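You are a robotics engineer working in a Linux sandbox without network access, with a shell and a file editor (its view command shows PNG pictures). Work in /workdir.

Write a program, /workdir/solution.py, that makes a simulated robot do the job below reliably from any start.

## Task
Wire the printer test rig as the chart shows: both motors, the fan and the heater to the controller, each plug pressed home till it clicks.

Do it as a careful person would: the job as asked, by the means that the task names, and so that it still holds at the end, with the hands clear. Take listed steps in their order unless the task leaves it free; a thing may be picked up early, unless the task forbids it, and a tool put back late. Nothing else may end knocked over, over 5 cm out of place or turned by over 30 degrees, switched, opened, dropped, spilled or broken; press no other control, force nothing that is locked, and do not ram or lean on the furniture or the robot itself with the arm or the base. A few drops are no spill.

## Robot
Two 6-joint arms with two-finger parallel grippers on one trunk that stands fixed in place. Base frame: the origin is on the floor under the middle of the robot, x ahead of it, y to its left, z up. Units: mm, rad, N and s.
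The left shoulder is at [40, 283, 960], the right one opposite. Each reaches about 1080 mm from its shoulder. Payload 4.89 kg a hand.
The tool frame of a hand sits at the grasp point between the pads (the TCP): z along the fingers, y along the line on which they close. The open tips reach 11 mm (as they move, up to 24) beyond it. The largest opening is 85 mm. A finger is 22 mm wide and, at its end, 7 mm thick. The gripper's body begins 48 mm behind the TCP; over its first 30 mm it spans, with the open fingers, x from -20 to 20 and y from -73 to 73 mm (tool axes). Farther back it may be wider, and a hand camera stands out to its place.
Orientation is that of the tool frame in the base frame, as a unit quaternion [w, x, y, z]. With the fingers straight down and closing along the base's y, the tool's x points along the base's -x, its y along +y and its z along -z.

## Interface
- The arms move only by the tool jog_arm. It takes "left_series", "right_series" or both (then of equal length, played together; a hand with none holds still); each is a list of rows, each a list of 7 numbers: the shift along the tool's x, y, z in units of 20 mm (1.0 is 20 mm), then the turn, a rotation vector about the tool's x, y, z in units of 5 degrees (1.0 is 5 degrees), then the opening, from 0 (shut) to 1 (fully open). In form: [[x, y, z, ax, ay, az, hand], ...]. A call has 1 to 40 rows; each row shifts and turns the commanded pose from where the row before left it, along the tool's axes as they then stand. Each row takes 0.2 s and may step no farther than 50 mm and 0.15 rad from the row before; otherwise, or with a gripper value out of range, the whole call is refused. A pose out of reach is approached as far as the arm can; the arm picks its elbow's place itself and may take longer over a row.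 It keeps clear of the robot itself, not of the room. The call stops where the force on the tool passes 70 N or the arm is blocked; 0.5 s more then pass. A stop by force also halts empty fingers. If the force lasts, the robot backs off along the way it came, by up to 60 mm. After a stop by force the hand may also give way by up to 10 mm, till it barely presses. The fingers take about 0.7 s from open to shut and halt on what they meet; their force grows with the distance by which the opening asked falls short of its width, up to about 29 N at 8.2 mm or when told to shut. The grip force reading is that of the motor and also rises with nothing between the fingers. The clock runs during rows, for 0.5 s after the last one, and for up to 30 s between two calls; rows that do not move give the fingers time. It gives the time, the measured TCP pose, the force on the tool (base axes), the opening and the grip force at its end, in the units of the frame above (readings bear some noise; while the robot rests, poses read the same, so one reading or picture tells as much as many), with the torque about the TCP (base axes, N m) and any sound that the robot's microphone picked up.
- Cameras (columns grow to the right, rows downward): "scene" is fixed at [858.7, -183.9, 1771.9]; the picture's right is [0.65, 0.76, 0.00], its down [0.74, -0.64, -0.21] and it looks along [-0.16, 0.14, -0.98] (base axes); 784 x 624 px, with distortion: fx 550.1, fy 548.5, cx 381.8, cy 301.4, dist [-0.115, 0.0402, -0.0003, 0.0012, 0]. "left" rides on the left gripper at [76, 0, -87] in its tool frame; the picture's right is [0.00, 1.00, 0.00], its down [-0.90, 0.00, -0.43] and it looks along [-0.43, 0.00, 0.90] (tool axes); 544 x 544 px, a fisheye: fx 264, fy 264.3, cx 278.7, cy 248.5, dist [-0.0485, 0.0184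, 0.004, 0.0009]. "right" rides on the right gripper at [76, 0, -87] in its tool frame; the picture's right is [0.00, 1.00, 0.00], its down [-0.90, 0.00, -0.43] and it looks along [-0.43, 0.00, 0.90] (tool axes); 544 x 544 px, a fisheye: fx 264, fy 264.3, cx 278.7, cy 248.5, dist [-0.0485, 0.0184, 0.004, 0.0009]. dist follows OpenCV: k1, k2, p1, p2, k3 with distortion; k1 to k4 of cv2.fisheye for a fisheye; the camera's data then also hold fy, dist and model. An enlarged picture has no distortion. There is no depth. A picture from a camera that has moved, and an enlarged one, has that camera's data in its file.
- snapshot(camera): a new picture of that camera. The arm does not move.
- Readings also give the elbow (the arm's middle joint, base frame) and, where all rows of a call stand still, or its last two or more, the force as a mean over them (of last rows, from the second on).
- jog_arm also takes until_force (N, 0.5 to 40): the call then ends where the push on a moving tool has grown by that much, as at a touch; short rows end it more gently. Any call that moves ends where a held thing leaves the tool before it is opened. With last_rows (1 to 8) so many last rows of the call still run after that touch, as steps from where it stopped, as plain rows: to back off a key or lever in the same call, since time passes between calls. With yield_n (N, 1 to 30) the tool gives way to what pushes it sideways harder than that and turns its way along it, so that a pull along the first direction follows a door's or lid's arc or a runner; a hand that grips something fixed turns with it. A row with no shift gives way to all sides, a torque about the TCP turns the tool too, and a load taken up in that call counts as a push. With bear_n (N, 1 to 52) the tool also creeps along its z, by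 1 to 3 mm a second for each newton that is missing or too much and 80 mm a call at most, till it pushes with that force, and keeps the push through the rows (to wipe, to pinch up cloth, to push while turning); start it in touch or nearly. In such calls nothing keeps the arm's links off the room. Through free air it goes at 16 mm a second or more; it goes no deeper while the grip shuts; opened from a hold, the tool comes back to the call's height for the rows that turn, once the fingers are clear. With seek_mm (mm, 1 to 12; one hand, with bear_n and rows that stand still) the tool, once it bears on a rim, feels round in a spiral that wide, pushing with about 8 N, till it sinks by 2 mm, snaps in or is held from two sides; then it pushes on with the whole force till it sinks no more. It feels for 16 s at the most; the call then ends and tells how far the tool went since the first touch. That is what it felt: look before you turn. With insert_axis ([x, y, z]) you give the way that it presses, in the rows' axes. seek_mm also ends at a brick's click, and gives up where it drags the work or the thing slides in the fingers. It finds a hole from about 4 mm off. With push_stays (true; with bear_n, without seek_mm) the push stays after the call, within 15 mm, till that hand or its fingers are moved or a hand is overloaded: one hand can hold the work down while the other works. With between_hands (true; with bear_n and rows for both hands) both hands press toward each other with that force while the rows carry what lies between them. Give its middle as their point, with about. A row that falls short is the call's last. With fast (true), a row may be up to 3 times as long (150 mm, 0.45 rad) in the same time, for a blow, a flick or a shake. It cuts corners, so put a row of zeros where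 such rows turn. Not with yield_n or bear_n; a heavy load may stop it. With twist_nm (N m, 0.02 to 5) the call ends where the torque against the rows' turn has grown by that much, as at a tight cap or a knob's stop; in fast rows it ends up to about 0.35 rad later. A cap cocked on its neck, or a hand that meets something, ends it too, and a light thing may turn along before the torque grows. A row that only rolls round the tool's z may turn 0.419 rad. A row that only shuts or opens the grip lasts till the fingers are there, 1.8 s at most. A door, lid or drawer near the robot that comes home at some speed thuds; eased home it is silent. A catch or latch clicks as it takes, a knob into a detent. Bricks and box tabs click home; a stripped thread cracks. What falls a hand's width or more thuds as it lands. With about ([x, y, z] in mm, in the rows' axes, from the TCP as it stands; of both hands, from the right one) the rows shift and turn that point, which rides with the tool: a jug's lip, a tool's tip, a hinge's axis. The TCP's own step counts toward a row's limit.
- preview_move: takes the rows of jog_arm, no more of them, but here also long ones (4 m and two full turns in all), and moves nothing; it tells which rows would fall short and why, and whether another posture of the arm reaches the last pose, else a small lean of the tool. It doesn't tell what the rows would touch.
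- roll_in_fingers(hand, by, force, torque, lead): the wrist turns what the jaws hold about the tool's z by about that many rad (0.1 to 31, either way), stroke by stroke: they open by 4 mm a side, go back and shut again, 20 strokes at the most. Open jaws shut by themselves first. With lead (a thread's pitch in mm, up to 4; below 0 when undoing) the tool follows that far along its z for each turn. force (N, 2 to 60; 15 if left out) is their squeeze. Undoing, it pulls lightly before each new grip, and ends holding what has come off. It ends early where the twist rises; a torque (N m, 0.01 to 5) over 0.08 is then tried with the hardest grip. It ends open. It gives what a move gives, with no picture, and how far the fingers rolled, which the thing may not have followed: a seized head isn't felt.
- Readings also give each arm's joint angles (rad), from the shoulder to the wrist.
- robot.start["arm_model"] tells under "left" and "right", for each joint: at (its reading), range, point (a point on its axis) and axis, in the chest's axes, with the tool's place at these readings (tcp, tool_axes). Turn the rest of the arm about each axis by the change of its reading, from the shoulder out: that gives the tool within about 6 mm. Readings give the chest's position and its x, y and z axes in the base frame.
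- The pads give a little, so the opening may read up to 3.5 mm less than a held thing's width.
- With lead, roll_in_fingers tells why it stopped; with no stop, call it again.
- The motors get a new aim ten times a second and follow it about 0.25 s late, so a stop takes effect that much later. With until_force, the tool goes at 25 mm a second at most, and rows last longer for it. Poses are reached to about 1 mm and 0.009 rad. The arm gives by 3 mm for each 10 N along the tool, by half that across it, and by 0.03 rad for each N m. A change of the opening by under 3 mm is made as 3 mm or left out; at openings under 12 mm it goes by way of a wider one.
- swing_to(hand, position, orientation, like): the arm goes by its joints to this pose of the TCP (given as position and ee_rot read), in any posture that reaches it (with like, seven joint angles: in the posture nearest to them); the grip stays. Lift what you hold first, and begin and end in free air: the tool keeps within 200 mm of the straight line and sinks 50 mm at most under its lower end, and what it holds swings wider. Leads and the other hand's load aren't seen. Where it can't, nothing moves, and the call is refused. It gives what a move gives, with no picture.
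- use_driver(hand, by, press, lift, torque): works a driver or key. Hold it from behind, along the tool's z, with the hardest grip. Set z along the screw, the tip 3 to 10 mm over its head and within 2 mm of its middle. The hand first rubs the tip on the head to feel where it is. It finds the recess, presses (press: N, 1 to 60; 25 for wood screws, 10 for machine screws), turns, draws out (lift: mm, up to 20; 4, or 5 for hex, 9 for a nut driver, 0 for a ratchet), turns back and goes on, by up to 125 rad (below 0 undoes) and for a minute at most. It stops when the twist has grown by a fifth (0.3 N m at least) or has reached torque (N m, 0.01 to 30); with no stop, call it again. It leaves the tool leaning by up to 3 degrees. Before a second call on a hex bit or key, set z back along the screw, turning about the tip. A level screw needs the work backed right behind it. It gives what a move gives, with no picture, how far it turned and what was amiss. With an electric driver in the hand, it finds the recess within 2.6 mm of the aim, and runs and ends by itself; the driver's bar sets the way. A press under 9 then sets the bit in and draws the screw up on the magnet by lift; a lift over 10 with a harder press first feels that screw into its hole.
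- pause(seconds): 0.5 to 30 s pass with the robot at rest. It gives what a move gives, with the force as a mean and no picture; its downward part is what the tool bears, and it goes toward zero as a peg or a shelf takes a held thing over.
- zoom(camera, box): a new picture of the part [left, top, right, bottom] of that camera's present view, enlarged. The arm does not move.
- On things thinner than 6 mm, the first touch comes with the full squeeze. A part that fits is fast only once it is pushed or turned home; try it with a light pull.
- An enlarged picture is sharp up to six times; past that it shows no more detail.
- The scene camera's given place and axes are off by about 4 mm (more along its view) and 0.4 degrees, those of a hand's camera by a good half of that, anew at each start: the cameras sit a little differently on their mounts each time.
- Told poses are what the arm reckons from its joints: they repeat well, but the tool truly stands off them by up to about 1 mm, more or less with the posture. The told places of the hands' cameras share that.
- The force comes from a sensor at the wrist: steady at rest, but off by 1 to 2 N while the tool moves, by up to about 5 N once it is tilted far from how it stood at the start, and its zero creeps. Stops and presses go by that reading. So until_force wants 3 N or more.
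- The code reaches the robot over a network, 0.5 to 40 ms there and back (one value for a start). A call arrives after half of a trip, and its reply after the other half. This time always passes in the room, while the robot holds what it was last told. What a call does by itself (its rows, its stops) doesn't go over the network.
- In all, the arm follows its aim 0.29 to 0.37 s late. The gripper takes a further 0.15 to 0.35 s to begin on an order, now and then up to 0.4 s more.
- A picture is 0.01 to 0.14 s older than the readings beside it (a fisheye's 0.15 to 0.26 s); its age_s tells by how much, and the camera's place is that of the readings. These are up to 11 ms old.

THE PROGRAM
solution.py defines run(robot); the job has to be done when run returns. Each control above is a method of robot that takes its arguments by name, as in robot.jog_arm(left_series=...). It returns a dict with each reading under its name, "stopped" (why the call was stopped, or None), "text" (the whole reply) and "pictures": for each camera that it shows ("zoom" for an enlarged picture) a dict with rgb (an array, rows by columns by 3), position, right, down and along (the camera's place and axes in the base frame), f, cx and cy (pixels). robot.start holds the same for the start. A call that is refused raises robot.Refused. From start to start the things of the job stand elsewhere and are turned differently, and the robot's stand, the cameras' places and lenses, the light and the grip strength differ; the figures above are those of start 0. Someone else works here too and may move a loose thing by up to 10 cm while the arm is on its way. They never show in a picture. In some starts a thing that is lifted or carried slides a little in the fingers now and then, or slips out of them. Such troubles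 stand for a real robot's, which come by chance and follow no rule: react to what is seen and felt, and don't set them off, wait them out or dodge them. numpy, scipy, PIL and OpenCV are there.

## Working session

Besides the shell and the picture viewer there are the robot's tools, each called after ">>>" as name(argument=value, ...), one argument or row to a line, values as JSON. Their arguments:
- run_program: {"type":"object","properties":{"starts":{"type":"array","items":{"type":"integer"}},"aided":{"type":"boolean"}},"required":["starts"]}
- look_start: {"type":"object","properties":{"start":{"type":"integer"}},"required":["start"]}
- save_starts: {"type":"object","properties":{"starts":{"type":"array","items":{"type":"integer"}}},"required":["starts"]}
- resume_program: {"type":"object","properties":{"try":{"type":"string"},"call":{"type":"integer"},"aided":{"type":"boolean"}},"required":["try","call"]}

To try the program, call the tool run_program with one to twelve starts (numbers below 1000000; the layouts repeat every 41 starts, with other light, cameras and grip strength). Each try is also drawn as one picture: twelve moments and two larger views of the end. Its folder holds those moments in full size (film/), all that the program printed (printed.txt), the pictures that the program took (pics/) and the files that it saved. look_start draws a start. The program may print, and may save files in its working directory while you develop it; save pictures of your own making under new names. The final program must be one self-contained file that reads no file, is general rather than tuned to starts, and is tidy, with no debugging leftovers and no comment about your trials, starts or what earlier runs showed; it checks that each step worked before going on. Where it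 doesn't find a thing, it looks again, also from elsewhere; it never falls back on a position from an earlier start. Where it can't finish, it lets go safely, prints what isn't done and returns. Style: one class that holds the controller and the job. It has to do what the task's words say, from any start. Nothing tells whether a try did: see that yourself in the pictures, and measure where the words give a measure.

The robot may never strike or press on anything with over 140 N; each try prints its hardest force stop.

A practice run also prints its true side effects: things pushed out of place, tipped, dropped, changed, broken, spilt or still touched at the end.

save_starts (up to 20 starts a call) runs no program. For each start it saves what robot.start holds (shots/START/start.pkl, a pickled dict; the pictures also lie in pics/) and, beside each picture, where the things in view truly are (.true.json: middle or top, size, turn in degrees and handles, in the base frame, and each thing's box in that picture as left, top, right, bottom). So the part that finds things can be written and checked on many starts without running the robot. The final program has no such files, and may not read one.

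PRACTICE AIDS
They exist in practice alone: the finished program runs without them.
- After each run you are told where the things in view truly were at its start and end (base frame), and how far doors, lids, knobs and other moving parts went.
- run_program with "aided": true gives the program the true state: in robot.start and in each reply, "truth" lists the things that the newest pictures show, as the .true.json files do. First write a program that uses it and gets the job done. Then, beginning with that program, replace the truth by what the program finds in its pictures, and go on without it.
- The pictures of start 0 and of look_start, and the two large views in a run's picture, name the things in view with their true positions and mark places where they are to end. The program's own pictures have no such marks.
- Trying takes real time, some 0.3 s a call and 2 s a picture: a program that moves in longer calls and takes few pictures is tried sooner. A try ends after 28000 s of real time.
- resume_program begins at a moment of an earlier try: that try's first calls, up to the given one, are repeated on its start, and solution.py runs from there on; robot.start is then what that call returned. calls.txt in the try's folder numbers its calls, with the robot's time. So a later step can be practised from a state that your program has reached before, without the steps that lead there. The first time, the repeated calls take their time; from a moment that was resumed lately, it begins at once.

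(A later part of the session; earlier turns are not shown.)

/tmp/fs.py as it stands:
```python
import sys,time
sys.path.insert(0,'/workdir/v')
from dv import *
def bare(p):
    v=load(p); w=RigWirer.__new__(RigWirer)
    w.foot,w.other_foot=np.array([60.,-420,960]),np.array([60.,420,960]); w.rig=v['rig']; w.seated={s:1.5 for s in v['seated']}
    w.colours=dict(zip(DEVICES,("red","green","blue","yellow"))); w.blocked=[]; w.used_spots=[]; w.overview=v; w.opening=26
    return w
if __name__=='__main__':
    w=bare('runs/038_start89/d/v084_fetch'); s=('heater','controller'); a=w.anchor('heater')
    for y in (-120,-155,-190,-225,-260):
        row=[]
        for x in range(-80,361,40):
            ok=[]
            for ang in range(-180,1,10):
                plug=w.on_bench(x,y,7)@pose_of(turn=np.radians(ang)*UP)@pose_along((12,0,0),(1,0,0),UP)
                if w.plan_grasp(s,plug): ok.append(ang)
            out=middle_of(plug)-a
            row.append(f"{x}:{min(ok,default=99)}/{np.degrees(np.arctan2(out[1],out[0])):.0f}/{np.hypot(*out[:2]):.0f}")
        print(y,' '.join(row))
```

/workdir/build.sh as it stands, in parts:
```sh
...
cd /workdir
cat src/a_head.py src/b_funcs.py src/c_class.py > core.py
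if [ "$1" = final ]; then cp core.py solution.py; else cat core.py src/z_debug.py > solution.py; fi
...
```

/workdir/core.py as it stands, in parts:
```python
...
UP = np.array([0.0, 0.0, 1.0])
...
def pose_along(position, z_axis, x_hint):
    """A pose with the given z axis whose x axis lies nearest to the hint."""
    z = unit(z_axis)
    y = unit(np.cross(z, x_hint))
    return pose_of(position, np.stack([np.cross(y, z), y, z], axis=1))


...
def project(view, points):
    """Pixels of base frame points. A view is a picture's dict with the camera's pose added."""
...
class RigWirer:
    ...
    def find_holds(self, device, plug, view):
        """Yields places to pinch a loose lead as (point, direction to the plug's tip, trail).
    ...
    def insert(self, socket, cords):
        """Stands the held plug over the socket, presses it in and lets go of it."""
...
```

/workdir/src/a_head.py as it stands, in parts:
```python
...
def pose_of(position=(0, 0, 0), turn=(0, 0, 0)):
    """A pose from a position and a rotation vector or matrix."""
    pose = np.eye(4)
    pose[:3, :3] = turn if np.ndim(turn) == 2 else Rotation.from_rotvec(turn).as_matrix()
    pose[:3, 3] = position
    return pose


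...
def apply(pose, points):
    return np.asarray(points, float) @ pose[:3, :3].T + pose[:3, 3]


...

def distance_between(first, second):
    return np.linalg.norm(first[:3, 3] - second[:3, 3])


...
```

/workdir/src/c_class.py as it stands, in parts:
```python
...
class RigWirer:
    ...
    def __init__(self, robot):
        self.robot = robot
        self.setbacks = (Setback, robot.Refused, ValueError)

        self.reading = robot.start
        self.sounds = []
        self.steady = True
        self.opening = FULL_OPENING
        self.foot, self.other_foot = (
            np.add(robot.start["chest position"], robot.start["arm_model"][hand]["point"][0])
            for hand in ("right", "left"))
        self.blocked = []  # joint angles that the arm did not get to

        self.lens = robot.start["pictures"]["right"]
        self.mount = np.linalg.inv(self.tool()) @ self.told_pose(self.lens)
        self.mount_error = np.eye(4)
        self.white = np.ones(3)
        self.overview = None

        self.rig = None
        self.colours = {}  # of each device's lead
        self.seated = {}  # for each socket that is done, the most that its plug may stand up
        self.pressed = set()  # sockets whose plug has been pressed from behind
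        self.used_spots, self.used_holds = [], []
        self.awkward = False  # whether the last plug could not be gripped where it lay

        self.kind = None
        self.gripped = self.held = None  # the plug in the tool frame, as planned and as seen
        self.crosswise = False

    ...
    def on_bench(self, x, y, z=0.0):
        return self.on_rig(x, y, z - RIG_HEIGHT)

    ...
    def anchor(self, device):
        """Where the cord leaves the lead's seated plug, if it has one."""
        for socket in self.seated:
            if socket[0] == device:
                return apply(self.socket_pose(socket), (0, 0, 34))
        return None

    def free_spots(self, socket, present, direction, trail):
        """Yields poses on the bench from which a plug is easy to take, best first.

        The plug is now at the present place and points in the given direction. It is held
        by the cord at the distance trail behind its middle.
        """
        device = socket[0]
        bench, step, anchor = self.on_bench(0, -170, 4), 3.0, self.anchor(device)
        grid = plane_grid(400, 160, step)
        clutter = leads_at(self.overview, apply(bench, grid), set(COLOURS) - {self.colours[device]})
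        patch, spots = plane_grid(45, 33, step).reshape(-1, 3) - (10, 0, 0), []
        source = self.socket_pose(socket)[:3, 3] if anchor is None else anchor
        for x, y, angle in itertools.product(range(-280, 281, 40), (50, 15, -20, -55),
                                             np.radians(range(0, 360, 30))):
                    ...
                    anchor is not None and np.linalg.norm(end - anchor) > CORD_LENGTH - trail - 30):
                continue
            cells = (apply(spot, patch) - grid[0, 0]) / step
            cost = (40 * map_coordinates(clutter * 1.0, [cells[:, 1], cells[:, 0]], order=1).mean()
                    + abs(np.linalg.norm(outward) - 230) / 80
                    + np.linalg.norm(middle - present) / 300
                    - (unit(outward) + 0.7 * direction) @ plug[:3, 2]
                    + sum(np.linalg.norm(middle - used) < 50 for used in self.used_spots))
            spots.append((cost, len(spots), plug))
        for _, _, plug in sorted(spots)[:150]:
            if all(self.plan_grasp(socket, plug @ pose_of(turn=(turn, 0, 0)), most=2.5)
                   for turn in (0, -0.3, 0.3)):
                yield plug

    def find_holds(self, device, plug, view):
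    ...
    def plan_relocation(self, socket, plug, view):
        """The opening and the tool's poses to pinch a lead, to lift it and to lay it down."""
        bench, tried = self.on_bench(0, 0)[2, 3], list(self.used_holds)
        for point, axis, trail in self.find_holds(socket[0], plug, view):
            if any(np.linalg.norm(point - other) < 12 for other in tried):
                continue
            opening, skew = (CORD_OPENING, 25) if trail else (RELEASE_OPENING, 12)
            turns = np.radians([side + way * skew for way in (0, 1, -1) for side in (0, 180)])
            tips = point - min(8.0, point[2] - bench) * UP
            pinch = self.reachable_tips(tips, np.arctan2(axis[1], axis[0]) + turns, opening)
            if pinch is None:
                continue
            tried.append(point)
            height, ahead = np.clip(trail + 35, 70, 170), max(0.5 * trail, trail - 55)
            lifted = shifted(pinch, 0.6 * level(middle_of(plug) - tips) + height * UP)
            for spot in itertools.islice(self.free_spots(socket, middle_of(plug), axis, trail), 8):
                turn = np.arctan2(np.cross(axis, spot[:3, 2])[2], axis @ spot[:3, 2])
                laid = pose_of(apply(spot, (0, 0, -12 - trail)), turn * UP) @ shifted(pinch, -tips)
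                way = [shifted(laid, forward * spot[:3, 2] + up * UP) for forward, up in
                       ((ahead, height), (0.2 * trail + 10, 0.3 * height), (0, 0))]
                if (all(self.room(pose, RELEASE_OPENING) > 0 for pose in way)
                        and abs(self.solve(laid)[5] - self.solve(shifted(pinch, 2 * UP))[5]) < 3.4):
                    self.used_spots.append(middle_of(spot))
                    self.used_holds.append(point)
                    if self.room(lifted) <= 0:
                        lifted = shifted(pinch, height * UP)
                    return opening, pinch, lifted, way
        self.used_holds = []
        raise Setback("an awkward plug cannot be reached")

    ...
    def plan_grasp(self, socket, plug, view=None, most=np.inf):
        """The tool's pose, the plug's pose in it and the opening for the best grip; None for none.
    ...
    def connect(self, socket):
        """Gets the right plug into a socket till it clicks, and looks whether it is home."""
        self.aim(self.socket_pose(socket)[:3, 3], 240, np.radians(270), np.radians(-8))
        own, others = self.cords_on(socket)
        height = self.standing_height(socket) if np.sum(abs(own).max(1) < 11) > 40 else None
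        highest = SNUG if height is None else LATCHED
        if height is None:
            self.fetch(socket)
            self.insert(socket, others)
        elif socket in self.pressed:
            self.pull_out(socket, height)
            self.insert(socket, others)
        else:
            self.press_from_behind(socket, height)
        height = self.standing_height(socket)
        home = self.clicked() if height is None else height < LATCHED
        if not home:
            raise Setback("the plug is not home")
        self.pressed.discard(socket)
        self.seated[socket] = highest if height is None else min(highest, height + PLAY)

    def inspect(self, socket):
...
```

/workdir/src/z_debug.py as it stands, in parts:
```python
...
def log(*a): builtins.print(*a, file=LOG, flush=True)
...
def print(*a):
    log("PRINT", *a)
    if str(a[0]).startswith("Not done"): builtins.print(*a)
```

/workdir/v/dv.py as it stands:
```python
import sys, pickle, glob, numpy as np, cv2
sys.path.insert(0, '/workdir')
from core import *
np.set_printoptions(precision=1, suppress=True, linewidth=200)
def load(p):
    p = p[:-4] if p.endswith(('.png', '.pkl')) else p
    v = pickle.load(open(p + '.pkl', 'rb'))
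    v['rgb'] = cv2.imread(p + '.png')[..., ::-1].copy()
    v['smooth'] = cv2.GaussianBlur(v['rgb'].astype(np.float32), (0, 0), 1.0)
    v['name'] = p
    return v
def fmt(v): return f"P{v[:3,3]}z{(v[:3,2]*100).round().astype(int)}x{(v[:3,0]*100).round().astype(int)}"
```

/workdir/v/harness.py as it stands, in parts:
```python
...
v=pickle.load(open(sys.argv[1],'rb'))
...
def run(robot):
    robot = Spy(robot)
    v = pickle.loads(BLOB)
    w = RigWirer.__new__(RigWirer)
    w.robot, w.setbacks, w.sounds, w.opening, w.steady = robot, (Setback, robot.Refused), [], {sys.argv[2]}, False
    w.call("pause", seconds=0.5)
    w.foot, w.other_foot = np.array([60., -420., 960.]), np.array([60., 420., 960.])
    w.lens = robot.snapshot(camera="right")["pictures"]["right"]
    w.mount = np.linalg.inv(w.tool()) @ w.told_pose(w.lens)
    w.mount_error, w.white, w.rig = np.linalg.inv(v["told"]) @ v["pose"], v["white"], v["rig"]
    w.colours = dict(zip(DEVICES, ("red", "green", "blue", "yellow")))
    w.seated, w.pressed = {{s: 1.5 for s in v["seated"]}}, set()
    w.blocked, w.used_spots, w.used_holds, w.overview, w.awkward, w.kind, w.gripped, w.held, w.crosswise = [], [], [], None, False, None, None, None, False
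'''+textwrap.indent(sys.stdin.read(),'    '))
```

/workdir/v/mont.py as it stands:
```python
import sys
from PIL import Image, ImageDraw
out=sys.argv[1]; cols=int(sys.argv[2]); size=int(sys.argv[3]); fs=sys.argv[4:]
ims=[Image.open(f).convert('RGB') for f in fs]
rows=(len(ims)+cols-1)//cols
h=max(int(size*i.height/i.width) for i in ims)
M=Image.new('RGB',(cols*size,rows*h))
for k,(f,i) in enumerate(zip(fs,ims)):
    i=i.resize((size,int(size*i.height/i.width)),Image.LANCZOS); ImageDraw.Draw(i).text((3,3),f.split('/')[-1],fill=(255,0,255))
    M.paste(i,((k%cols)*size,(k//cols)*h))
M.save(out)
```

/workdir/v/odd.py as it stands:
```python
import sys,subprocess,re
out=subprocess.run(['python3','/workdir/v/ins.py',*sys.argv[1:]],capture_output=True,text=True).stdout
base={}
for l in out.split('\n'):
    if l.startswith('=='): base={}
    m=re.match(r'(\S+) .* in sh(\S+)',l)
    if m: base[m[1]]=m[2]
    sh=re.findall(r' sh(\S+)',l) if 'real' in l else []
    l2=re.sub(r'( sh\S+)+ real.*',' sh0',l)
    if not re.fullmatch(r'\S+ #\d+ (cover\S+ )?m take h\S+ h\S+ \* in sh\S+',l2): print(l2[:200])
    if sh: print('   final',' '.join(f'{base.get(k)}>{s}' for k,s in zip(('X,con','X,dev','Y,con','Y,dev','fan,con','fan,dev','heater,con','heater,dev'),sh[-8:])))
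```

```bash
cd /workdir; rm -rf backup/src_039; cp -r src backup/src_039; python3 v/odd.py runs/039_*; python3 /tmp/rel.py runs/039_* | grep ^039
```

```text
== runs/039_start100
Y,dev #29 m take h015:.56 !'the hand has no room at the socket') LAY_DOWN#48
Y,dev #52 m RELOCATE#64 !'the plug lay awkwardly and was moved')
fan,con #284 m RELOCATE#293 !'the plug lay awkwardly and was moved')
   final -0.4>-0.5 -0.5>-0.4 -0.4>-0.5 -0.4>-0.4 0.32>0.09 -0.2>0.04 -0.0>0.19 0.13>0.05
== runs/039_start101
Y,con #69 m take h023:.65 h024:.63 !'the hand has no room at the socket') LAY_DOWN#94
heater,con #347 m take h082:.61 SWEEP@082 h083:.54 SWEEP@084 * in sh0
   final -0.2>-0.1 -0.0>0.27 -0.2>0.24 0.09>-0.0 0.21>0.21 0.03>0.44 0.56>0.76 0.27>0.62
== runs/039_start123
fan,con #229 m RELOCATE#238 !'the plug lay awkwardly and was moved')
heater,con #337 m RELOCATE#346 !'the plug lay awkwardly and was moved')
heater,con #366 m take h083:.60 SWEEP@083 h084:.52 SWEEP@085 * in sh0
   final -0.3>-0.3 -0.0>-0.2 0.11>-0.2 -0.0>-0.4 0.19>0.49 0.08>0.39 0.35>0.17 0.27>0.13
== runs/039_start124
X,con #148 m take h039:.60 h040:.63 SWEEP@041 * in sh0.08
fan,dev #189 m take !'no clear way for the arm')
heater,con #318 m take h074:.60 SWEEP@074 h075:.63 SWEEP@076 * in sh0
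   final 0.08>0.06 0.78>0.70 0.09>-0.0 0.08>0.06 0.74>0.85 0.82>0.60 0.59>0.71 0.59>0.36
== runs/039_start125
   final 0.46>0.39 0.75>0.53 0.45>0.22 0.26>0.53 1.07>0.95 0.60>0.82 1.13>0.98 0.87>0.91
== runs/039_start126
Y,con #70 m RELOCATE#79 !'the plug lay awkwardly and was moved')
Y,con #99 m take h029:.57x h030:.53x SWEEP@031 * in sh0.34
heater,con #341 m take h077:.61 SWEEP@077 h078:.59 SWEEP@079 * in sh0
   final 0.02>0.18 0.80>0.58 0.34>0.46 0.50>0.45 0.88>1.09 0.48>0.83 1.14>1.03 0.72>0.67
== runs/039_start129
heater,con #312 m RELOCATE#321 !'the plug lay awkwardly and was moved')
   final -0.3>-0.1 0.11>0.28 -0.2>-0.0 -0.4>0.05 0.91>0.59 -0.0>0.53 0.26>0.28 0.37>0.35
== runs/039_start130
fan,dev #190 m m take h048:.62 h049:.62 * in sh0.59
fan,con #233 m RELOCATE#242 !'the plug lay awkwardly and was moved')
fan,con #262 m take !'the plug slipped out')
heater,con #361 m RELOCATE#370 !'the plug lay awkwardly and was moved')
heater,con #390 m RELOCATE#399 !'the plug lay awkwardly and was moved')
heater,con #419 m RELOCATE#428 !'the plug lay awkwardly and was moved')
heater,con #448 m RELOCATE#457 !'the plug lay awkwardly and was moved')
   final -0.2>-0.0 -0.1>-0.0 -0.0>0.17 -0.0>-0.0 0.67>0.82 0.59>0.52 0.83>0.51 0.61>0.90
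== runs/039_start89
Y,dev #29 m take h015:.63 !'the arm was stopped: stopped in row 8 (right hand): the held thing left the tool;
fan,dev #213 m m take h053:.64 h054:.64 in PRESS_FROM_BEHIND#254 * in sh-0.1
fan,con #271 m RELOCATE#280 !'the plug lay awkwardly and was moved')
heater,con #379 m RELOCATE#388 !'the plug lay awkwardly and was moved')
   final 0.18>-0.0 -0.2>0.11 -0.0>0.04 0.01>0.29 0.17>0.54 -0.1>0.21 0.24>0.41 0.14>0.23
== runs/039_start90
fan,con #233 m RELOCATE#242 !'the plug lay awkwardly and was moved')
   final -0.0>-0.1 -0.0>0.16 -0.3>0.09 0.16>0.10 0.39>0.51 0.32>0.34 0.70>0.48 0.35>0.36
== runs/039_start92
heater,dev #271 m m RELOCATE#283 !'the plug lay awkwardly and was moved')
heater,dev #303 m m RELOCATE#315 !'the plug lay awkwardly and was moved')
heater,dev #335 m m RELOCATE#351 !'the plug lay awkwardly and was moved')
heater,dev #371 m m RELOCATE#386 !'the plug lay awkwardly and was moved')
heater,dev #406 m RELOCATE#419 !'the plug lay awkwardly and was moved')
heater,dev #439 m m take h101:.59 h102:.63 SWEEP@103 * in sh-0.1
heater,con #482 m RELOCATE#491 !'the plug lay awkwardly and was moved')
heater,con #511 m RELOCATE#520 !'the plug lay awkwardly and was moved')
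heater,con #540 m RELOCATE#549 !'the plug lay awkwardly and was moved')
   final -0.4>-0.1 -0.3>-0.1 -0.4>-0.2 -0.1>-0.2 0.35>0.26 -0.0>0.07 0.35>0.07 -0.1>0.15
== runs/039_start98
Y,dev #29 m take h015:.64 h016:.65 twT in PRESS_FROM_BEHIND#69 * in sh-0.4
Y,con #85 m take h023:.64 h024:.65 twT in PRESS_FROM_BEHIND#125 * in sh-0.3
   final -0.0>0.04 -0.1>0.03 -0.3>-0.0 -0.4>-0.0 0.52>0.48 0.42>0.20 0.55>0.51 0.15>0.29

039_start100 Y mo dev trail   55 before  -142 plan  -120 got  -168 outward   nan dist  nan | want-out   nan got-out   nan err   -48 [-262. -111.] take 
039_start100 fan con trail   79 before   -44 plan   -60 got   -77 outward   -99 dist  238 | want-out    39 got-out    21 err   -17 [ 114. -235.] take 
039_start123 fan con trail   44 before   -54 plan   -30 got   -15 outward   -50 dist  231 | want-out    20 got-out    35 err    15 [ 297. -177.] take 
039_start123 heat con trail   45 before    -6 plan   -30 got   -44 outward   -87 dist  236 | want-out    57 got-out    44 err   -14 [ 246. -236.] take 
039_start126 Y mo con trail   42 before  -177 plan   180 got   179 outward  -140 dist  180 | want-out   -40 got-out   -41 err    -1 [-287. -116.] take 
039_start129 heat con trail   45 before  -106 plan   -90 got   -66 outward  -114 dist  254 | want-out    24 got-out    48 err    24 [ 133. -232.] take 
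039_start130 fan con trail   96 before   -13 plan   -60 got   -62 outward   -88 dist  222 | want-out    28 got-out    26 err    -2 [ 157. -222.] take 
039_start130 heat con trail   41 before   -70 plan   -60 got  -110 outward  -126 dist  247 | want-out    66 got-out    15 err   -51 [  92. -201.] relo 
039_start130 heat con trail   84 before  -110 plan   -60 got  -105 outward  -148 dist  236 | want-out    88 got-out    43 err   -45 [  34. -124.] relo 
039_start130 heat con trail   42 before  -105 plan   -90 got  -126 outward  -152 dist  265 | want-out    62 got-out    26 err   -36 [   2. -126.] relo 
039_start130 heat con trail   41 before  -126 plan   -90 got  -102 outward  -133 dist  271 | want-out    43 got-out    32 err   -12 [  50. -197.] take 
039_start89  fan con trail   98 before   -13 plan   -60 got   -79 outward   -88 dist  224 | want-out    28 got-out     9 err   -19 [ 158. -224.] take 
039_start89  heat con trail   49 before   -52 plan   -60 got   -78 outward  -123 dist  242 | want-out    63 got-out    44 err   -19 [ 104. -204.] take 
039_start90  fan con trail   53 before   -51 plan   -30 got   -34 outward   -54 dist  236 | want-out    24 got-out    21 err    -3 [ 288. -191.] take 
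039_start92  heat dev trail   89 before    -9 plan     0 got   -31 outward   nan dist  nan | want-out   nan got-out   nan err   -31 [ 271. -210.] relo 
039_start92  heat dev trail   84 before   -31 plan   -30 got   -53 outward   nan dist  nan | want-out   nan got-out   nan err   -23 [ 167. -227.] relo 
039_start92  heat dev trail   55 before   -53 plan   -60 got   -85 outward   nan dist  nan | want-out   nan got-out   nan err   -25 [ 103. -206.] relo 
039_start92  heat dev trail   49 before   -85 plan   -60 got   -76 outward   nan dist  nan | want-out   nan got-out   nan err   -16 [  95. -170.] relo 
039_start92  heat dev trail  109 before   -76 plan   -60 got   -98 outward   nan dist  nan | want-out   nan got-out   nan err   -38 [ 101. -165.] take 
039_start92  heat con trail   91 before  -124 plan   -60 got  -171 outward  -129 dist  222 | want-out    69 got-out   -43 err  -111 [  96. -173.] relo 
039_start92  heat con trail   63 before  -171 plan   -30 got   174 outward  -139 dist  218 | want-out   109 got-out   -47 err  -156 [  71. -144.] relo 
039_start92  heat con trail   62 before   174 plan   -60 got   161 outward  -144 dist  231 | want-out    84 got-out   -55 err  -139 [  48. -136.] take 
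```

```bash
cd /workdir && awk '/> connect \[heater,device\]/{c++} c>=1 && c<=6' runs/039_start92/log.txt | grep -E "^[<>!]|pic" | grep -v -E "cords_on|recover|plan_relocation$|! fetch|> plan_rel|> fetch|fit_plug" | sed -E 's/x\[[^]]*\]//g' | cut -c1-170 | head -75; python3 v/mont.py /tmp/m.png 3 560 $(ls runs/039_start92/d/*fetch.png | tail -10 | head -9)
```

```text
> connect [heater,device] #271
    pic v060_fetch
> measure heater P[1025.5  165.4  747.5]z[ 99 -13   0] #277
    pic v061_measure
< measure [P[1026.2  166.2  746.6]z[ 99 -16   0],{..}]
< finger_room [37.00,38.00]
> measure heater P[1019.5  121.9  747.5]z[ 99 -13   0] #280
    pic v062_measure
< measure [P[1019.6  122.7  746.6]z[ 99 -16   0],{..}]
< finger_room [38.00,37.00]
> relocate [heater,device] P[1026.2  166.2  746.6]z[ 99 -16   0] {..} #283
< finger_room [37.00,38.00]
< plan_relocation [19.00,P[949.7 114.9 764.4]z[ 47  60 -64],P[949.7 114.9 889.1]z[ 47  60 -64],[P[905.4 -48.7 896.1]z[ 69  32 -64],P[888.4 -48.6 808.8]z[ 69  32 -64],P[86
! connect Setback('the plug lay awkwardly and was moved')
> connect [heater,device] #303
    pic v067_fetch
> measure heater P[951.8 -29.7 747.5]z[ 87 -50   0] #309
    pic v068_measure
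< measure [P[951.3 -29.4 746.6]z[ 85 -52   0],{..}]
< finger_room [22.00,24.00]
> measure heater P[936.5 -52.1 747.5]z[ 97 -26   0] #312
    pic v069_measure
< measure [P[935.2 -52.2 746.6]z[ 96 -28   0],{..}]
< finger_room [24.00,21.00]
> relocate [heater,device] P[951.3 -29.4 746.6]z[ 85 -52   0] {..} #315
< finger_room [22.00,24.00]
< plan_relocation [19.00,P[876.7 -42.5 764.5]z[   0    0 -100],P[876.7 -42.5 883.6]z[   0    0 -100],[P[844.1 -22.8 890.6]z[   0    0 -100],P[830.9 -15.2 807.2]z[   0    
! connect Setback('the plug lay awkwardly and was moved')
> connect [heater,device] #335
    pic v074_fetch
> measure heater P[842.5 -37.4 747.5]z[ 64 -77   0] #341
    pic v075_measure
< measure [P[847.8 -46.  746.6]z[ 60 -80   0],{..}]
< finger_room [15.00,12.00]
> measure heater P[871.1 -50.1 747.5]z[ 89 -46   0] #344
    pic v076_measure
    pic v077_measure
< measure [P[871.7 -49.1 747.5]z[ 91 -42   0],None]
> relocate [heater,device] P[847.8 -46.  746.6]z[ 60 -80   0] {..} #351
< finger_room [15.00,12.00]
< plan_relocation [19.00,P[803.9  -0.6 764.5]z[   0    0 -100],P[826.  -22.1 854.1]z[   0    0 -100],[P[786.9  14.9 861.1]z[   0    0 -100],P[783.7  20.4 798.4]z[   0    
! connect Setback('the plug lay awkwardly and was moved')
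> connect [heater,device] #371
    pic v082_fetch
> measure heater P[783.1 -16.2 747.5]z[   9 -100    0] #377
    pic v083_measure
< measure [P[783.8 -25.2 746.6]z[   9 -100    0],{..}]
< finger_room [19.00,12.00]
> measure heater P[806.5 -38.9 747.5]z[ 64 -77   0] #380
    pic v084_measure
    pic v085_measure
< measure [P[792.  -40.2 743.8]z[-48 -87  -9],{..}]
< finger_room [12.00,14.00]
> relocate [heater,device] P[783.8 -25.2 746.6]z[   9 -100    0] {..} #386
< finger_room [19.00,12.00]
< plan_relocation [19.00,P[775.8  29.6 769. ]z[   0    0 -100],P[780.    3.9 852.6]z[   0    0 -100],[P[748.4  47.3 855.1]z[   0    0 -100],P[746.1  51.2 796.6]z[   0    
! connect Setback('the plug lay awkwardly and was moved')
> connect [heater,device] #406
    pic v090_fetch
> measure heater P[779.6  28.3 747.5]z[64 77  0] #412
    pic v091_measure
    pic v092_measure
< measure [P[775.3  11.7 746.4]z[ 20 -83 -52],{..}]
< finger_room [12.00,17.00]
> relocate [heater,device] P[775.3  11.7 746.4]z[ 20 -83 -52] {..} #419
< finger_room [12.00,17.00]
< plan_relocation [19.00,P[705.6  86.2 795.6]z[   0    0 -100],P[746.   47.5 939.4]z[   0    0 -100],[P[733.3   3.4 915.3]z[   0    0 -100],P[722.   23.  814.6]z[   0    
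! connect Setback('the plug lay awkwardly and was moved')
> connect [heater,device] #439
    pic v097_fetch
> measure heater P[783.9  16.8 747.5]z[  -9 -100    0] #445
    pic v098_measure
< measure [P[781.4  16.5 746.6]z[-14 -99   0],{..}]
< finger_room [45.00,45.00]
> measure heater P[684.8 -32.  747.5]z[-57 -82   0] #448
```

View /tmp/m.png

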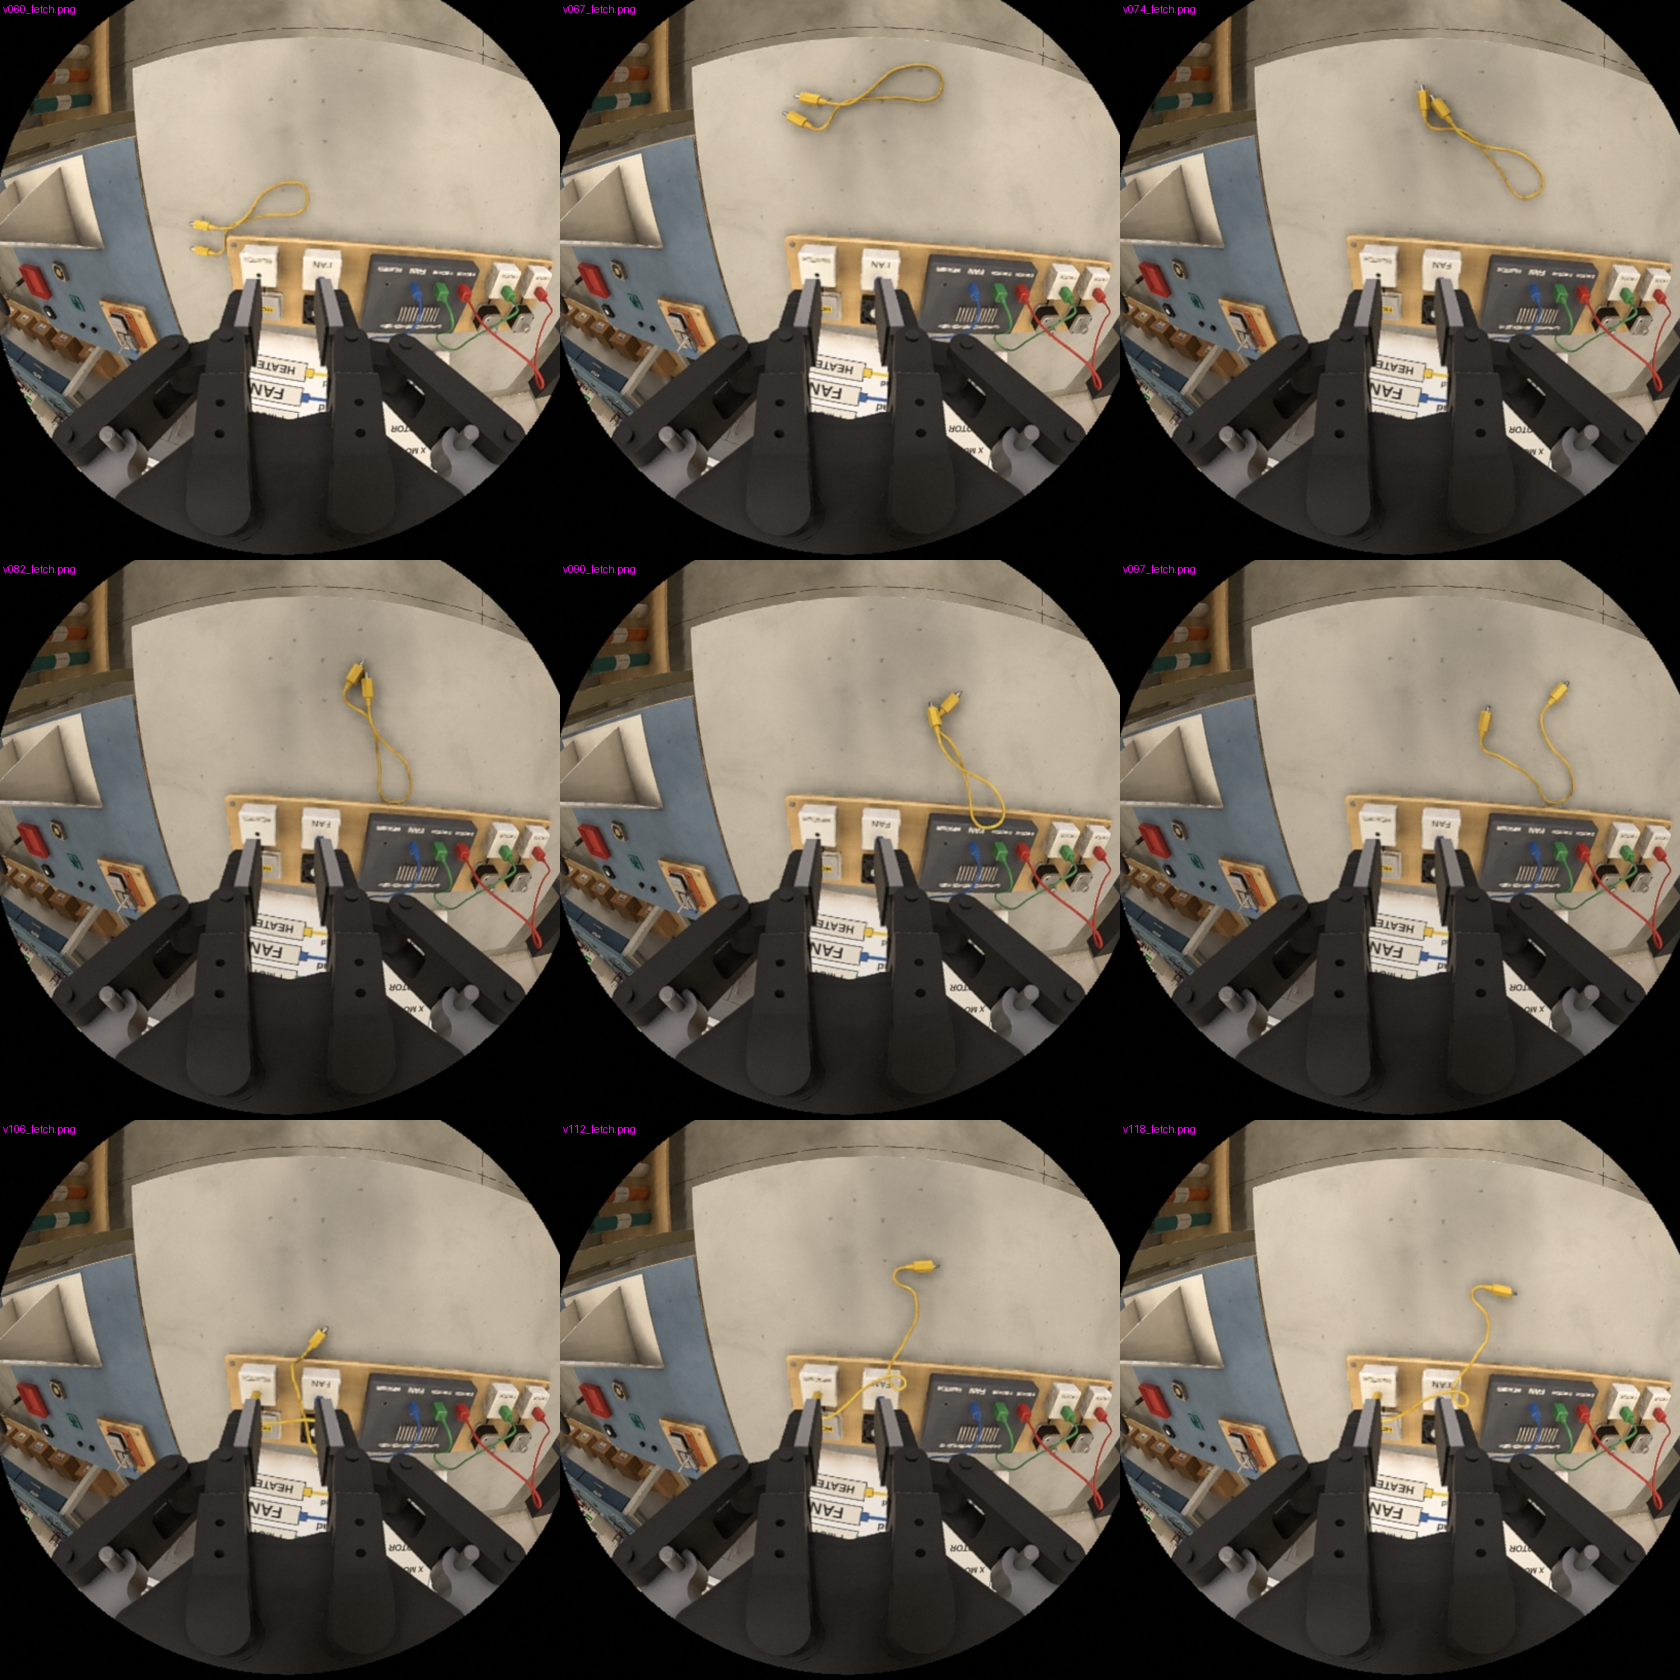

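```bash
cd /workdir && cat > /tmp/ch.py <<'EOF'
import sys,re; sys.path.insert(0,'/tmp')
from fs import *
import core
def P(s): return [(np.array(a.split(),float),np.array(re.findall(r'-?\d+',b),float)/100) for a,b in re.findall(r'P\[([^]]*)\]z\[([^]]*)\]',s)]
def cases(run):
    L=open(run+'/log.txt').read().split('\n')
    for i,l in enumerate(L):
        if l.startswith('> plan_relocation'):
            sock=tuple(re.match(r'> plan_relocation \[(.*?),(.*?)\]',l).groups()); p,z=P(l)[0]
            pics=[m[1] for x in L[i:i+16] if (m:=re.match(r'\s+pic (v\d+_plan_relocation)',x))]
            if len(pics)==3: yield sock,pose_along(p,z,UP),[run+'/d/'+x for x in pics]
ims=[]
for run in sys.argv[1:]:
  for sock,plug,pics in cases(run):
    w=bare(pics[0]); views=[load(p) for p in pics]; it=iter(views)
    w.aim=lambda *a: None; w.look=lambda *a: next(it)
    got={}
    def spy(cord,others,mid,f=core.cord_holds): got['c']=cord; return f(cord,others,mid)
    old=core.cord_holds; core.cord_holds=spy
    holds=list(w.find_holds(sock[0],plug,None)); core.cord_holds=old
    cord=got['c']; sub=cord[::1+len(cord)//1500]
    im=views[0]['rgb'].copy()
    cnt=[int(np.sum(np.linalg.norm(sub-h[0],axis=1)<9)) for h in holds]
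    print(pics[0][5:],len(cord),'first',cnt[:1],f'trail {holds[0][2]:.0f}','pct',np.percentile(cnt,[10,50,90]))
    for k,h in list(enumerate(holds))[::-1]:
        c=cnt[k]; px=project(views[0],h[0]).astype(int)
        cv2.circle(im,tuple(px),2,(min(255,c*4),0,255-min(255,c*4)),-1)
    cv2.circle(im,tuple(project(views[0],holds[0][0]).astype(int)),12,(0,255,0),2)
    f=f'/tmp/cb/{run[5:]}_{pics[0][-20:-16]}.png'; cv2.imwrite(f,im[...,::-1])
EOF
rm -f /tmp/cb/*; python3 /tmp/ch.py runs/039_start92 runs/039_start130 runs/039_start100 runs/039_start126; python3 v/mont.py /tmp/m.png 4 440 $(ls /tmp/cb/*start92* | head -8)
```

```text
039_start92/d/v063_plan_relocation 771 first [20] trail 83 pct [ 16.   58.  109.4]
039_start92/d/v070_plan_relocation 834 first [11] trail 52 pct [ 10.   78.  115.6]
039_start92/d/v078_plan_relocation 990 first [21] trail 48 pct [ 9.4 28.  44. ]
039_start92/d/v086_plan_relocation 921 first [42] trail 49 pct [10. 19. 41.]
039_start92/d/v093_plan_relocation 850 first [16] trail 112 pct [14. 22. 35.]
039_start92/d/v108_plan_relocation 698 first [16] trail 91 pct [13. 29. 42.]
039_start92/d/v114_plan_relocation 352 first [20] trail 66 pct [ 8.7 17.  19. ]
039_start92/d/v120_plan_relocation 422 first [13] trail 62 pct [11. 18. 27.]
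039_start130/d/v055_plan_relocation 644 first [23] trail 96 pct [16.9 24.  27.1]
039_start130/d/v081_plan_relocation 730 first [17] trail 40 pct [15.  20.  51.6]
039_start130/d/v087_plan_relocation 334 first [8] trail 43 pct [ 8. 11. 15.]
039_start130/d/v093_plan_relocation 412 first [10] trail 45 pct [10.1 24.5 34. ]
039_start130/d/v099_plan_relocation 384 first [10] trail 46 pct [ 9.7 20.  29. ]
039_start100/d/v020_plan_relocation 950 first [9] trail 43 pct [ 9.  11.  16.7]
039_start100/d/v066_plan_relocation 694 first [30] trail 77 pct [20. 25. 29.]
039_start126/d/v022_plan_relocation 601 first [23] trail 44 pct [10. 18. 22.]
```

View /tmp/m.png

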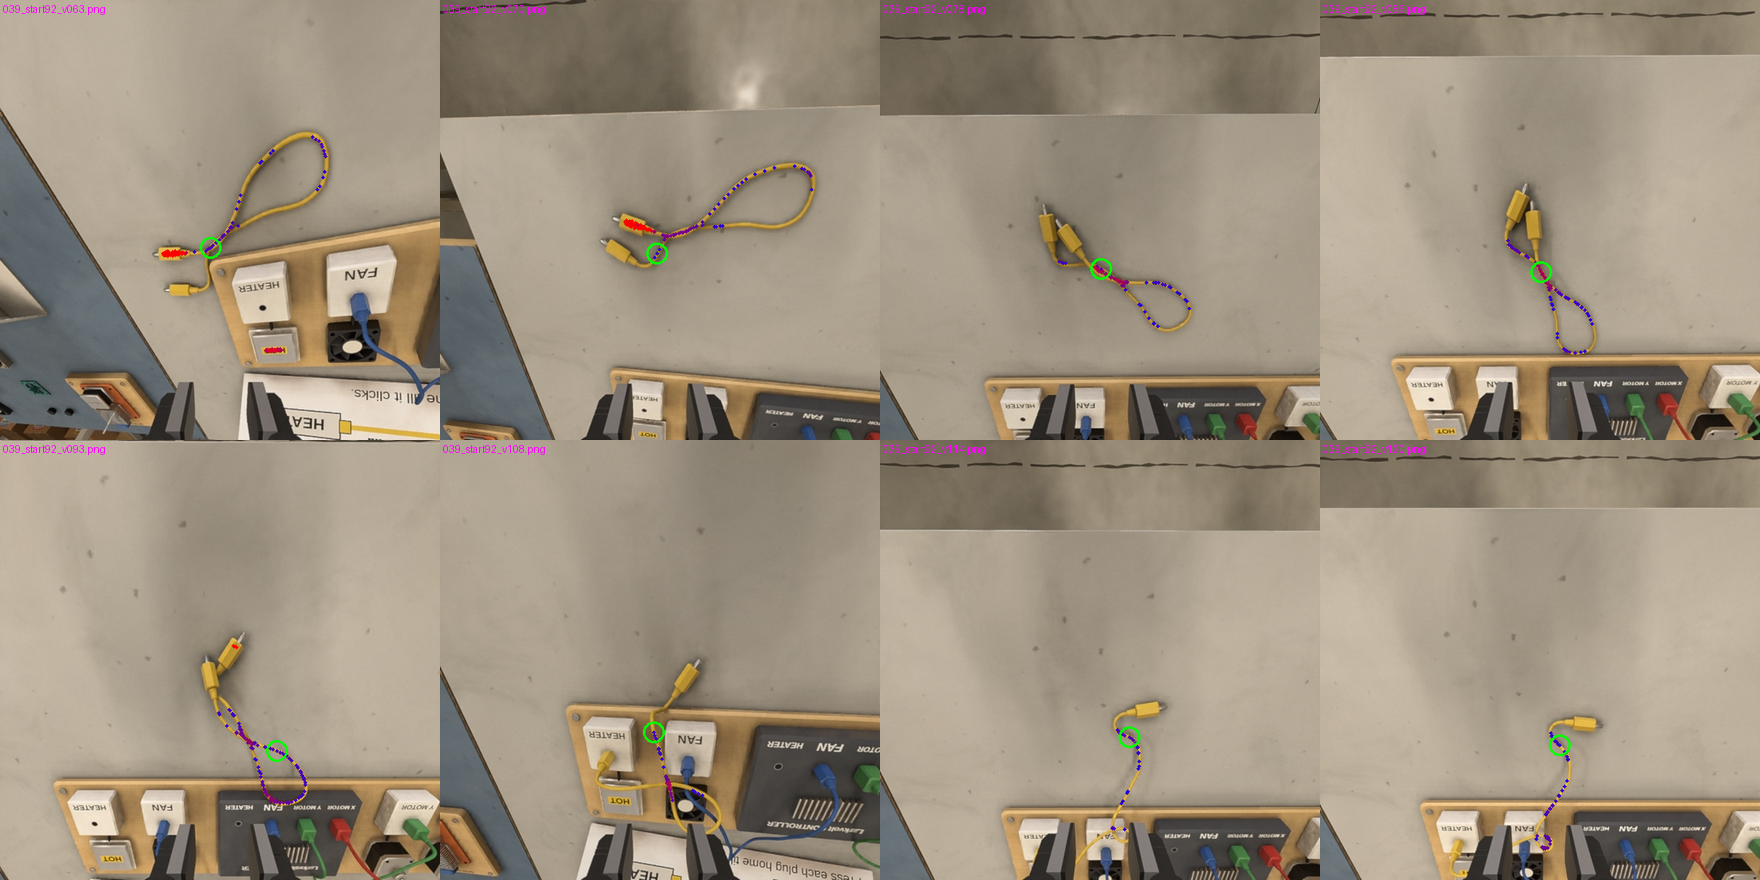

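```bash
cd /workdir && python3 - <<'EOF'
def rep(a,b):
    global s
    assert s.count(a)==1,(s.count(a),a)
    s=s.replace(a,b)
p='src/c_class.py'; s=open(p).read()
rep('''        self.used_spots, self.used_holds = [], []
''','''        self.used_spots, self.used_trails = [], []  # in moving the plug that is wanted now
''')
rep('''        by the cord at the distance trail behind its middle.
        """''','''        by the cord at the distance trail behind its middle. An anchored cord tends to swing
        the plug into line, so spots that allow for that come first.
        """''')
rep('''            spots.append((cost, len(spots), plug))
        for _, _, plug in sorted(spots)[:150]:
            if all(self.plan_grasp(socket, plug @ pose_of(turn=(turn, 0, 0)), most=2.5)
                   for turn in (0, -0.3, 0.3)):
                yield plug
''','''            spots.append((cost, len(spots), plug, turn_between(plug[:3, 2], outward)))
        for share in (0,) if anchor is None else (0.6, 0):
            for _, _, plug, swing in sorted(spots)[:200]:
                if all(self.plan_grasp(socket, plug @ pose_of(turn=(turn, 0, 0)), most=most)
                       for turn, most in ((-0.3, 2.5), (0.3, 2.5), (share * swing, 4))):
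                    yield plug
''')
rep('''tried = self.on_bench(0, 0)[2, 3], list(self.used_holds)''','''tried = self.on_bench(0, 0)[2, 3], list(self.used_trails)''')
rep('''            if any(np.linalg.norm(point - other) < 12 for other in tried):''','''            if any(abs(trail - other) < 20 for other in tried):''')
rep('''            tried.append(point)
''','''            tried.append(trail)
''')
rep('''                turn = np.arctan2(np.cross(axis, spot[:3, 2])[2], axis @ spot[:3, 2])
''','''                turn = turn_between(axis, spot[:3, 2])
''')
rep('''                    self.used_holds.append(point)
''','''                    self.used_trails.append(trail)
''')
rep('''        self.used_holds = []
''','''        self.used_trails = []
''')
rep('''        self.pressed.discard(socket)
''','''        self.pressed.discard(socket)
        self.used_spots, self.used_trails = [], []
''')
open(p,'w').write(s)
p='src/a_head.py'; s=open(p).read()
rep('''def distance_between(first''','''def turn_between(first, second):
    """The angle about the upright from one level direction to another."""
    return np.arctan2(np.cross(first, second)[2], first @ second)


def distance_between(first''')
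open(p,'w').write(s)
EOF
sed -i 's/w.used_holds/w.used_trails/' v/harness.py; ./build.sh; awk 'length>100' core.py; cat > /tmp/pr.py <<'EOF'
import sys,re,time,glob; sys.path.insert(0,'/tmp')
from fs import *
def P(s): return [(np.array(a.split(),float),np.array(re.findall(r'-?\d+',b),float)/100) for a,b in re.findall(r'P\[([^]]*)\]z\[([^]]*)\]',s)]
ang=lambda v: np.degrees(np.arctan2(v[1],v[0]))
for run in sys.argv[1:]:
    L=open(run+'/log.txt').read().split('\n')
    for i,l in enumerate(L):
        m=re.match(r'\s+pic (v\d+_fetch)',l)
        if m: ov=m[1]
        if l.startswith('> plan_relocation'):
            sock=tuple(re.match(r'> plan_relocation \[(.*?),(.*?)\]',l).groups()); p,z=P(l)[0]
            pics=[m[1] for x in L[i:i+16] if (m:=re.match(r'\s+pic (v\d+_plan_relocation)',x))]
            if len(pics)!=3: continue
            w=bare(run+'/d/'+ov); w.used_trails=[]; it=iter([load(run+'/d/'+x) for x in pics])
            w.aim=lambda *a: None; w.look=lambda *a: next(it)
            old=P(next(x for x in L[i:] if x.startswith(('< plan_relocation','! plan_relocation'))))
            t=time.time()
            try:
                o,pinch,lifted,way=w.plan_relocation(sock,pose_along(p,z,UP),None)
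                a=w.anchor(sock[0]); s=w.used_spots[-1]
                r=f"trail {w.used_trails[-1]:.0f} spot {apply(np.linalg.inv(w.rig),s)[:2].round()} dir {ang(way[1][:3,3]-way[2][:3,3]):.0f} out {ang(s-a) if a is not None else 0:.0f}"
            except Setback as e: r=str(e)
            print(run[5:],sock,f"rig {w.rig[:2,3].round()} old dir {ang(old[3][0]-old[4][0]) if old else 0:.0f} at {apply(np.linalg.inv(w.rig),old[4][0])[:2].round() if old else ''} | {r} {time.time()-t:.1f}s")
EOF
python3 /tmp/pr.py runs/039_start{92,130,89,123,129,126,100} runs/038_start89
```

```text
039_start92 ('heater', 'device') rig [681. 181.] old dir 0 at [ 180. -230.] | trail 90 spot [ 280. -225.] dir -0 out 0 0.6s
039_start92 ('heater', 'device') rig [681. 181.] old dir -30 at [ 127. -183.] | trail 52 spot [ 280. -190.] dir 30 out 0 0.6s
039_start92 ('heater', 'device') rig [681. 181.] old dir -60 at [  93. -143.] | trail 48 spot [ 160. -225.] dir -60 out 0 0.5s
039_start92 ('heater', 'device') rig [681. 181.] old dir -60 at [  56. -113.] | trail 49 spot [ 160. -225.] dir -60 out 0 0.5s
039_start92 ('heater', 'device') rig [681. 181.] old dir -60 at [  26. -131.] | trail 112 spot [ 160. -225.] dir -60 out 0 0.5s
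039_start92 ('heater', 'controller') rig [681. 181.] old dir -60 at [ 115. -157.] | trail 91 spot [ 120. -225.] dir -60 out -117 0.6s
039_start92 ('heater', 'controller') rig [681. 181.] old dir -30 at [ 105. -124.] | trail 66 spot [ 200. -225.] dir -30 out -99 0.5s
039_start92 ('heater', 'controller') rig [681. 181.] old dir -60 at [  89. -136.] | trail 62 spot [ 120. -225.] dir -60 out -117 0.5s
039_start130 ('fan', 'controller') rig [680. 182.] old dir -60 at [ 112. -142.] | trail 96 spot [ 160. -225.] dir -60 out -88 0.4s
039_start130 ('heater', 'controller') rig [680. 182.] old dir -60 at [ 100. -165.] | trail 40 spot [ 120. -225.] dir -60 out -117 0.7s
039_start130 ('heater', 'controller') rig [680. 182.] old dir -60 at [ 38. -82.] | trail 43 spot [ 120. -225.] dir -60 out -117 0.6s
039_start130 ('heater', 'controller') rig [680. 182.] old dir -90 at [   0. -112.] | trail 45 spot [ 120. -225.] dir -60 out -117 0.8s
039_start130 ('heater', 'controller') rig [680. 182.] old dir -90 at [  40. -185.] | trail 46 spot [  40. -225.] dir -90 out -131 0.9s
039_start89 ('fan', 'controller') rig [680. 182.] old dir -60 at [ 111. -140.] | trail 100 spot [ 160. -225.] dir -60 out -87 0.4s
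039_start89 ('heater', 'controller') rig [680. 182.] old dir -60 at [  96. -159.] | trail 49 spot [ 120. -225.] dir -60 out -117 0.7s
039_start123 ('fan', 'controller') rig [680.  83.] old dir -30 at [ 238. -168.] | trail 40 spot [ 280. -190.] dir -30 out -56 0.5s
039_start123 ('heater', 'controller') rig [680.  83.] old dir -30 at [ 191. -197.] | trail 45 spot [ 280. -225.] dir -30 out -79 0.4s
039_start129 ('heater', 'controller') rig [680.  82.] old dir -90 at [ 120. -191.] | trail 41 spot [ 200. -225.] dir -60 out -99 0.5s
039_start126 ('Y motor', 'controller') rig [631.  82.] old dir 180 at [-238. -120.] | trail 44 spot [-280. -120.] dir 180 out -137 0.4s
039_start100 ('Y motor', 'device') rig [630.  81.] old dir -120 at [-173. -108.] | trail 43 spot [-280. -120.] dir -150 out 0 0.5s
039_start100 ('fan', 'controller') rig [630.  81.] old dir -60 at [  81. -157.] | trail 77 spot [ 120. -225.] dir -60 out -98 0.4s
038_start89 ('fan', 'controller') rig [680. 182.] old dir -60 at [ 110. -138.] | trail 45 spot [ 160. -225.] dir -60 out -87 0.4s
038_start89 ('heater', 'controller') rig [680. 182.] old dir -60 at [  99. -163.] | trail 41 spot [ 120. -225.] dir -60 out -117 0.8s
```

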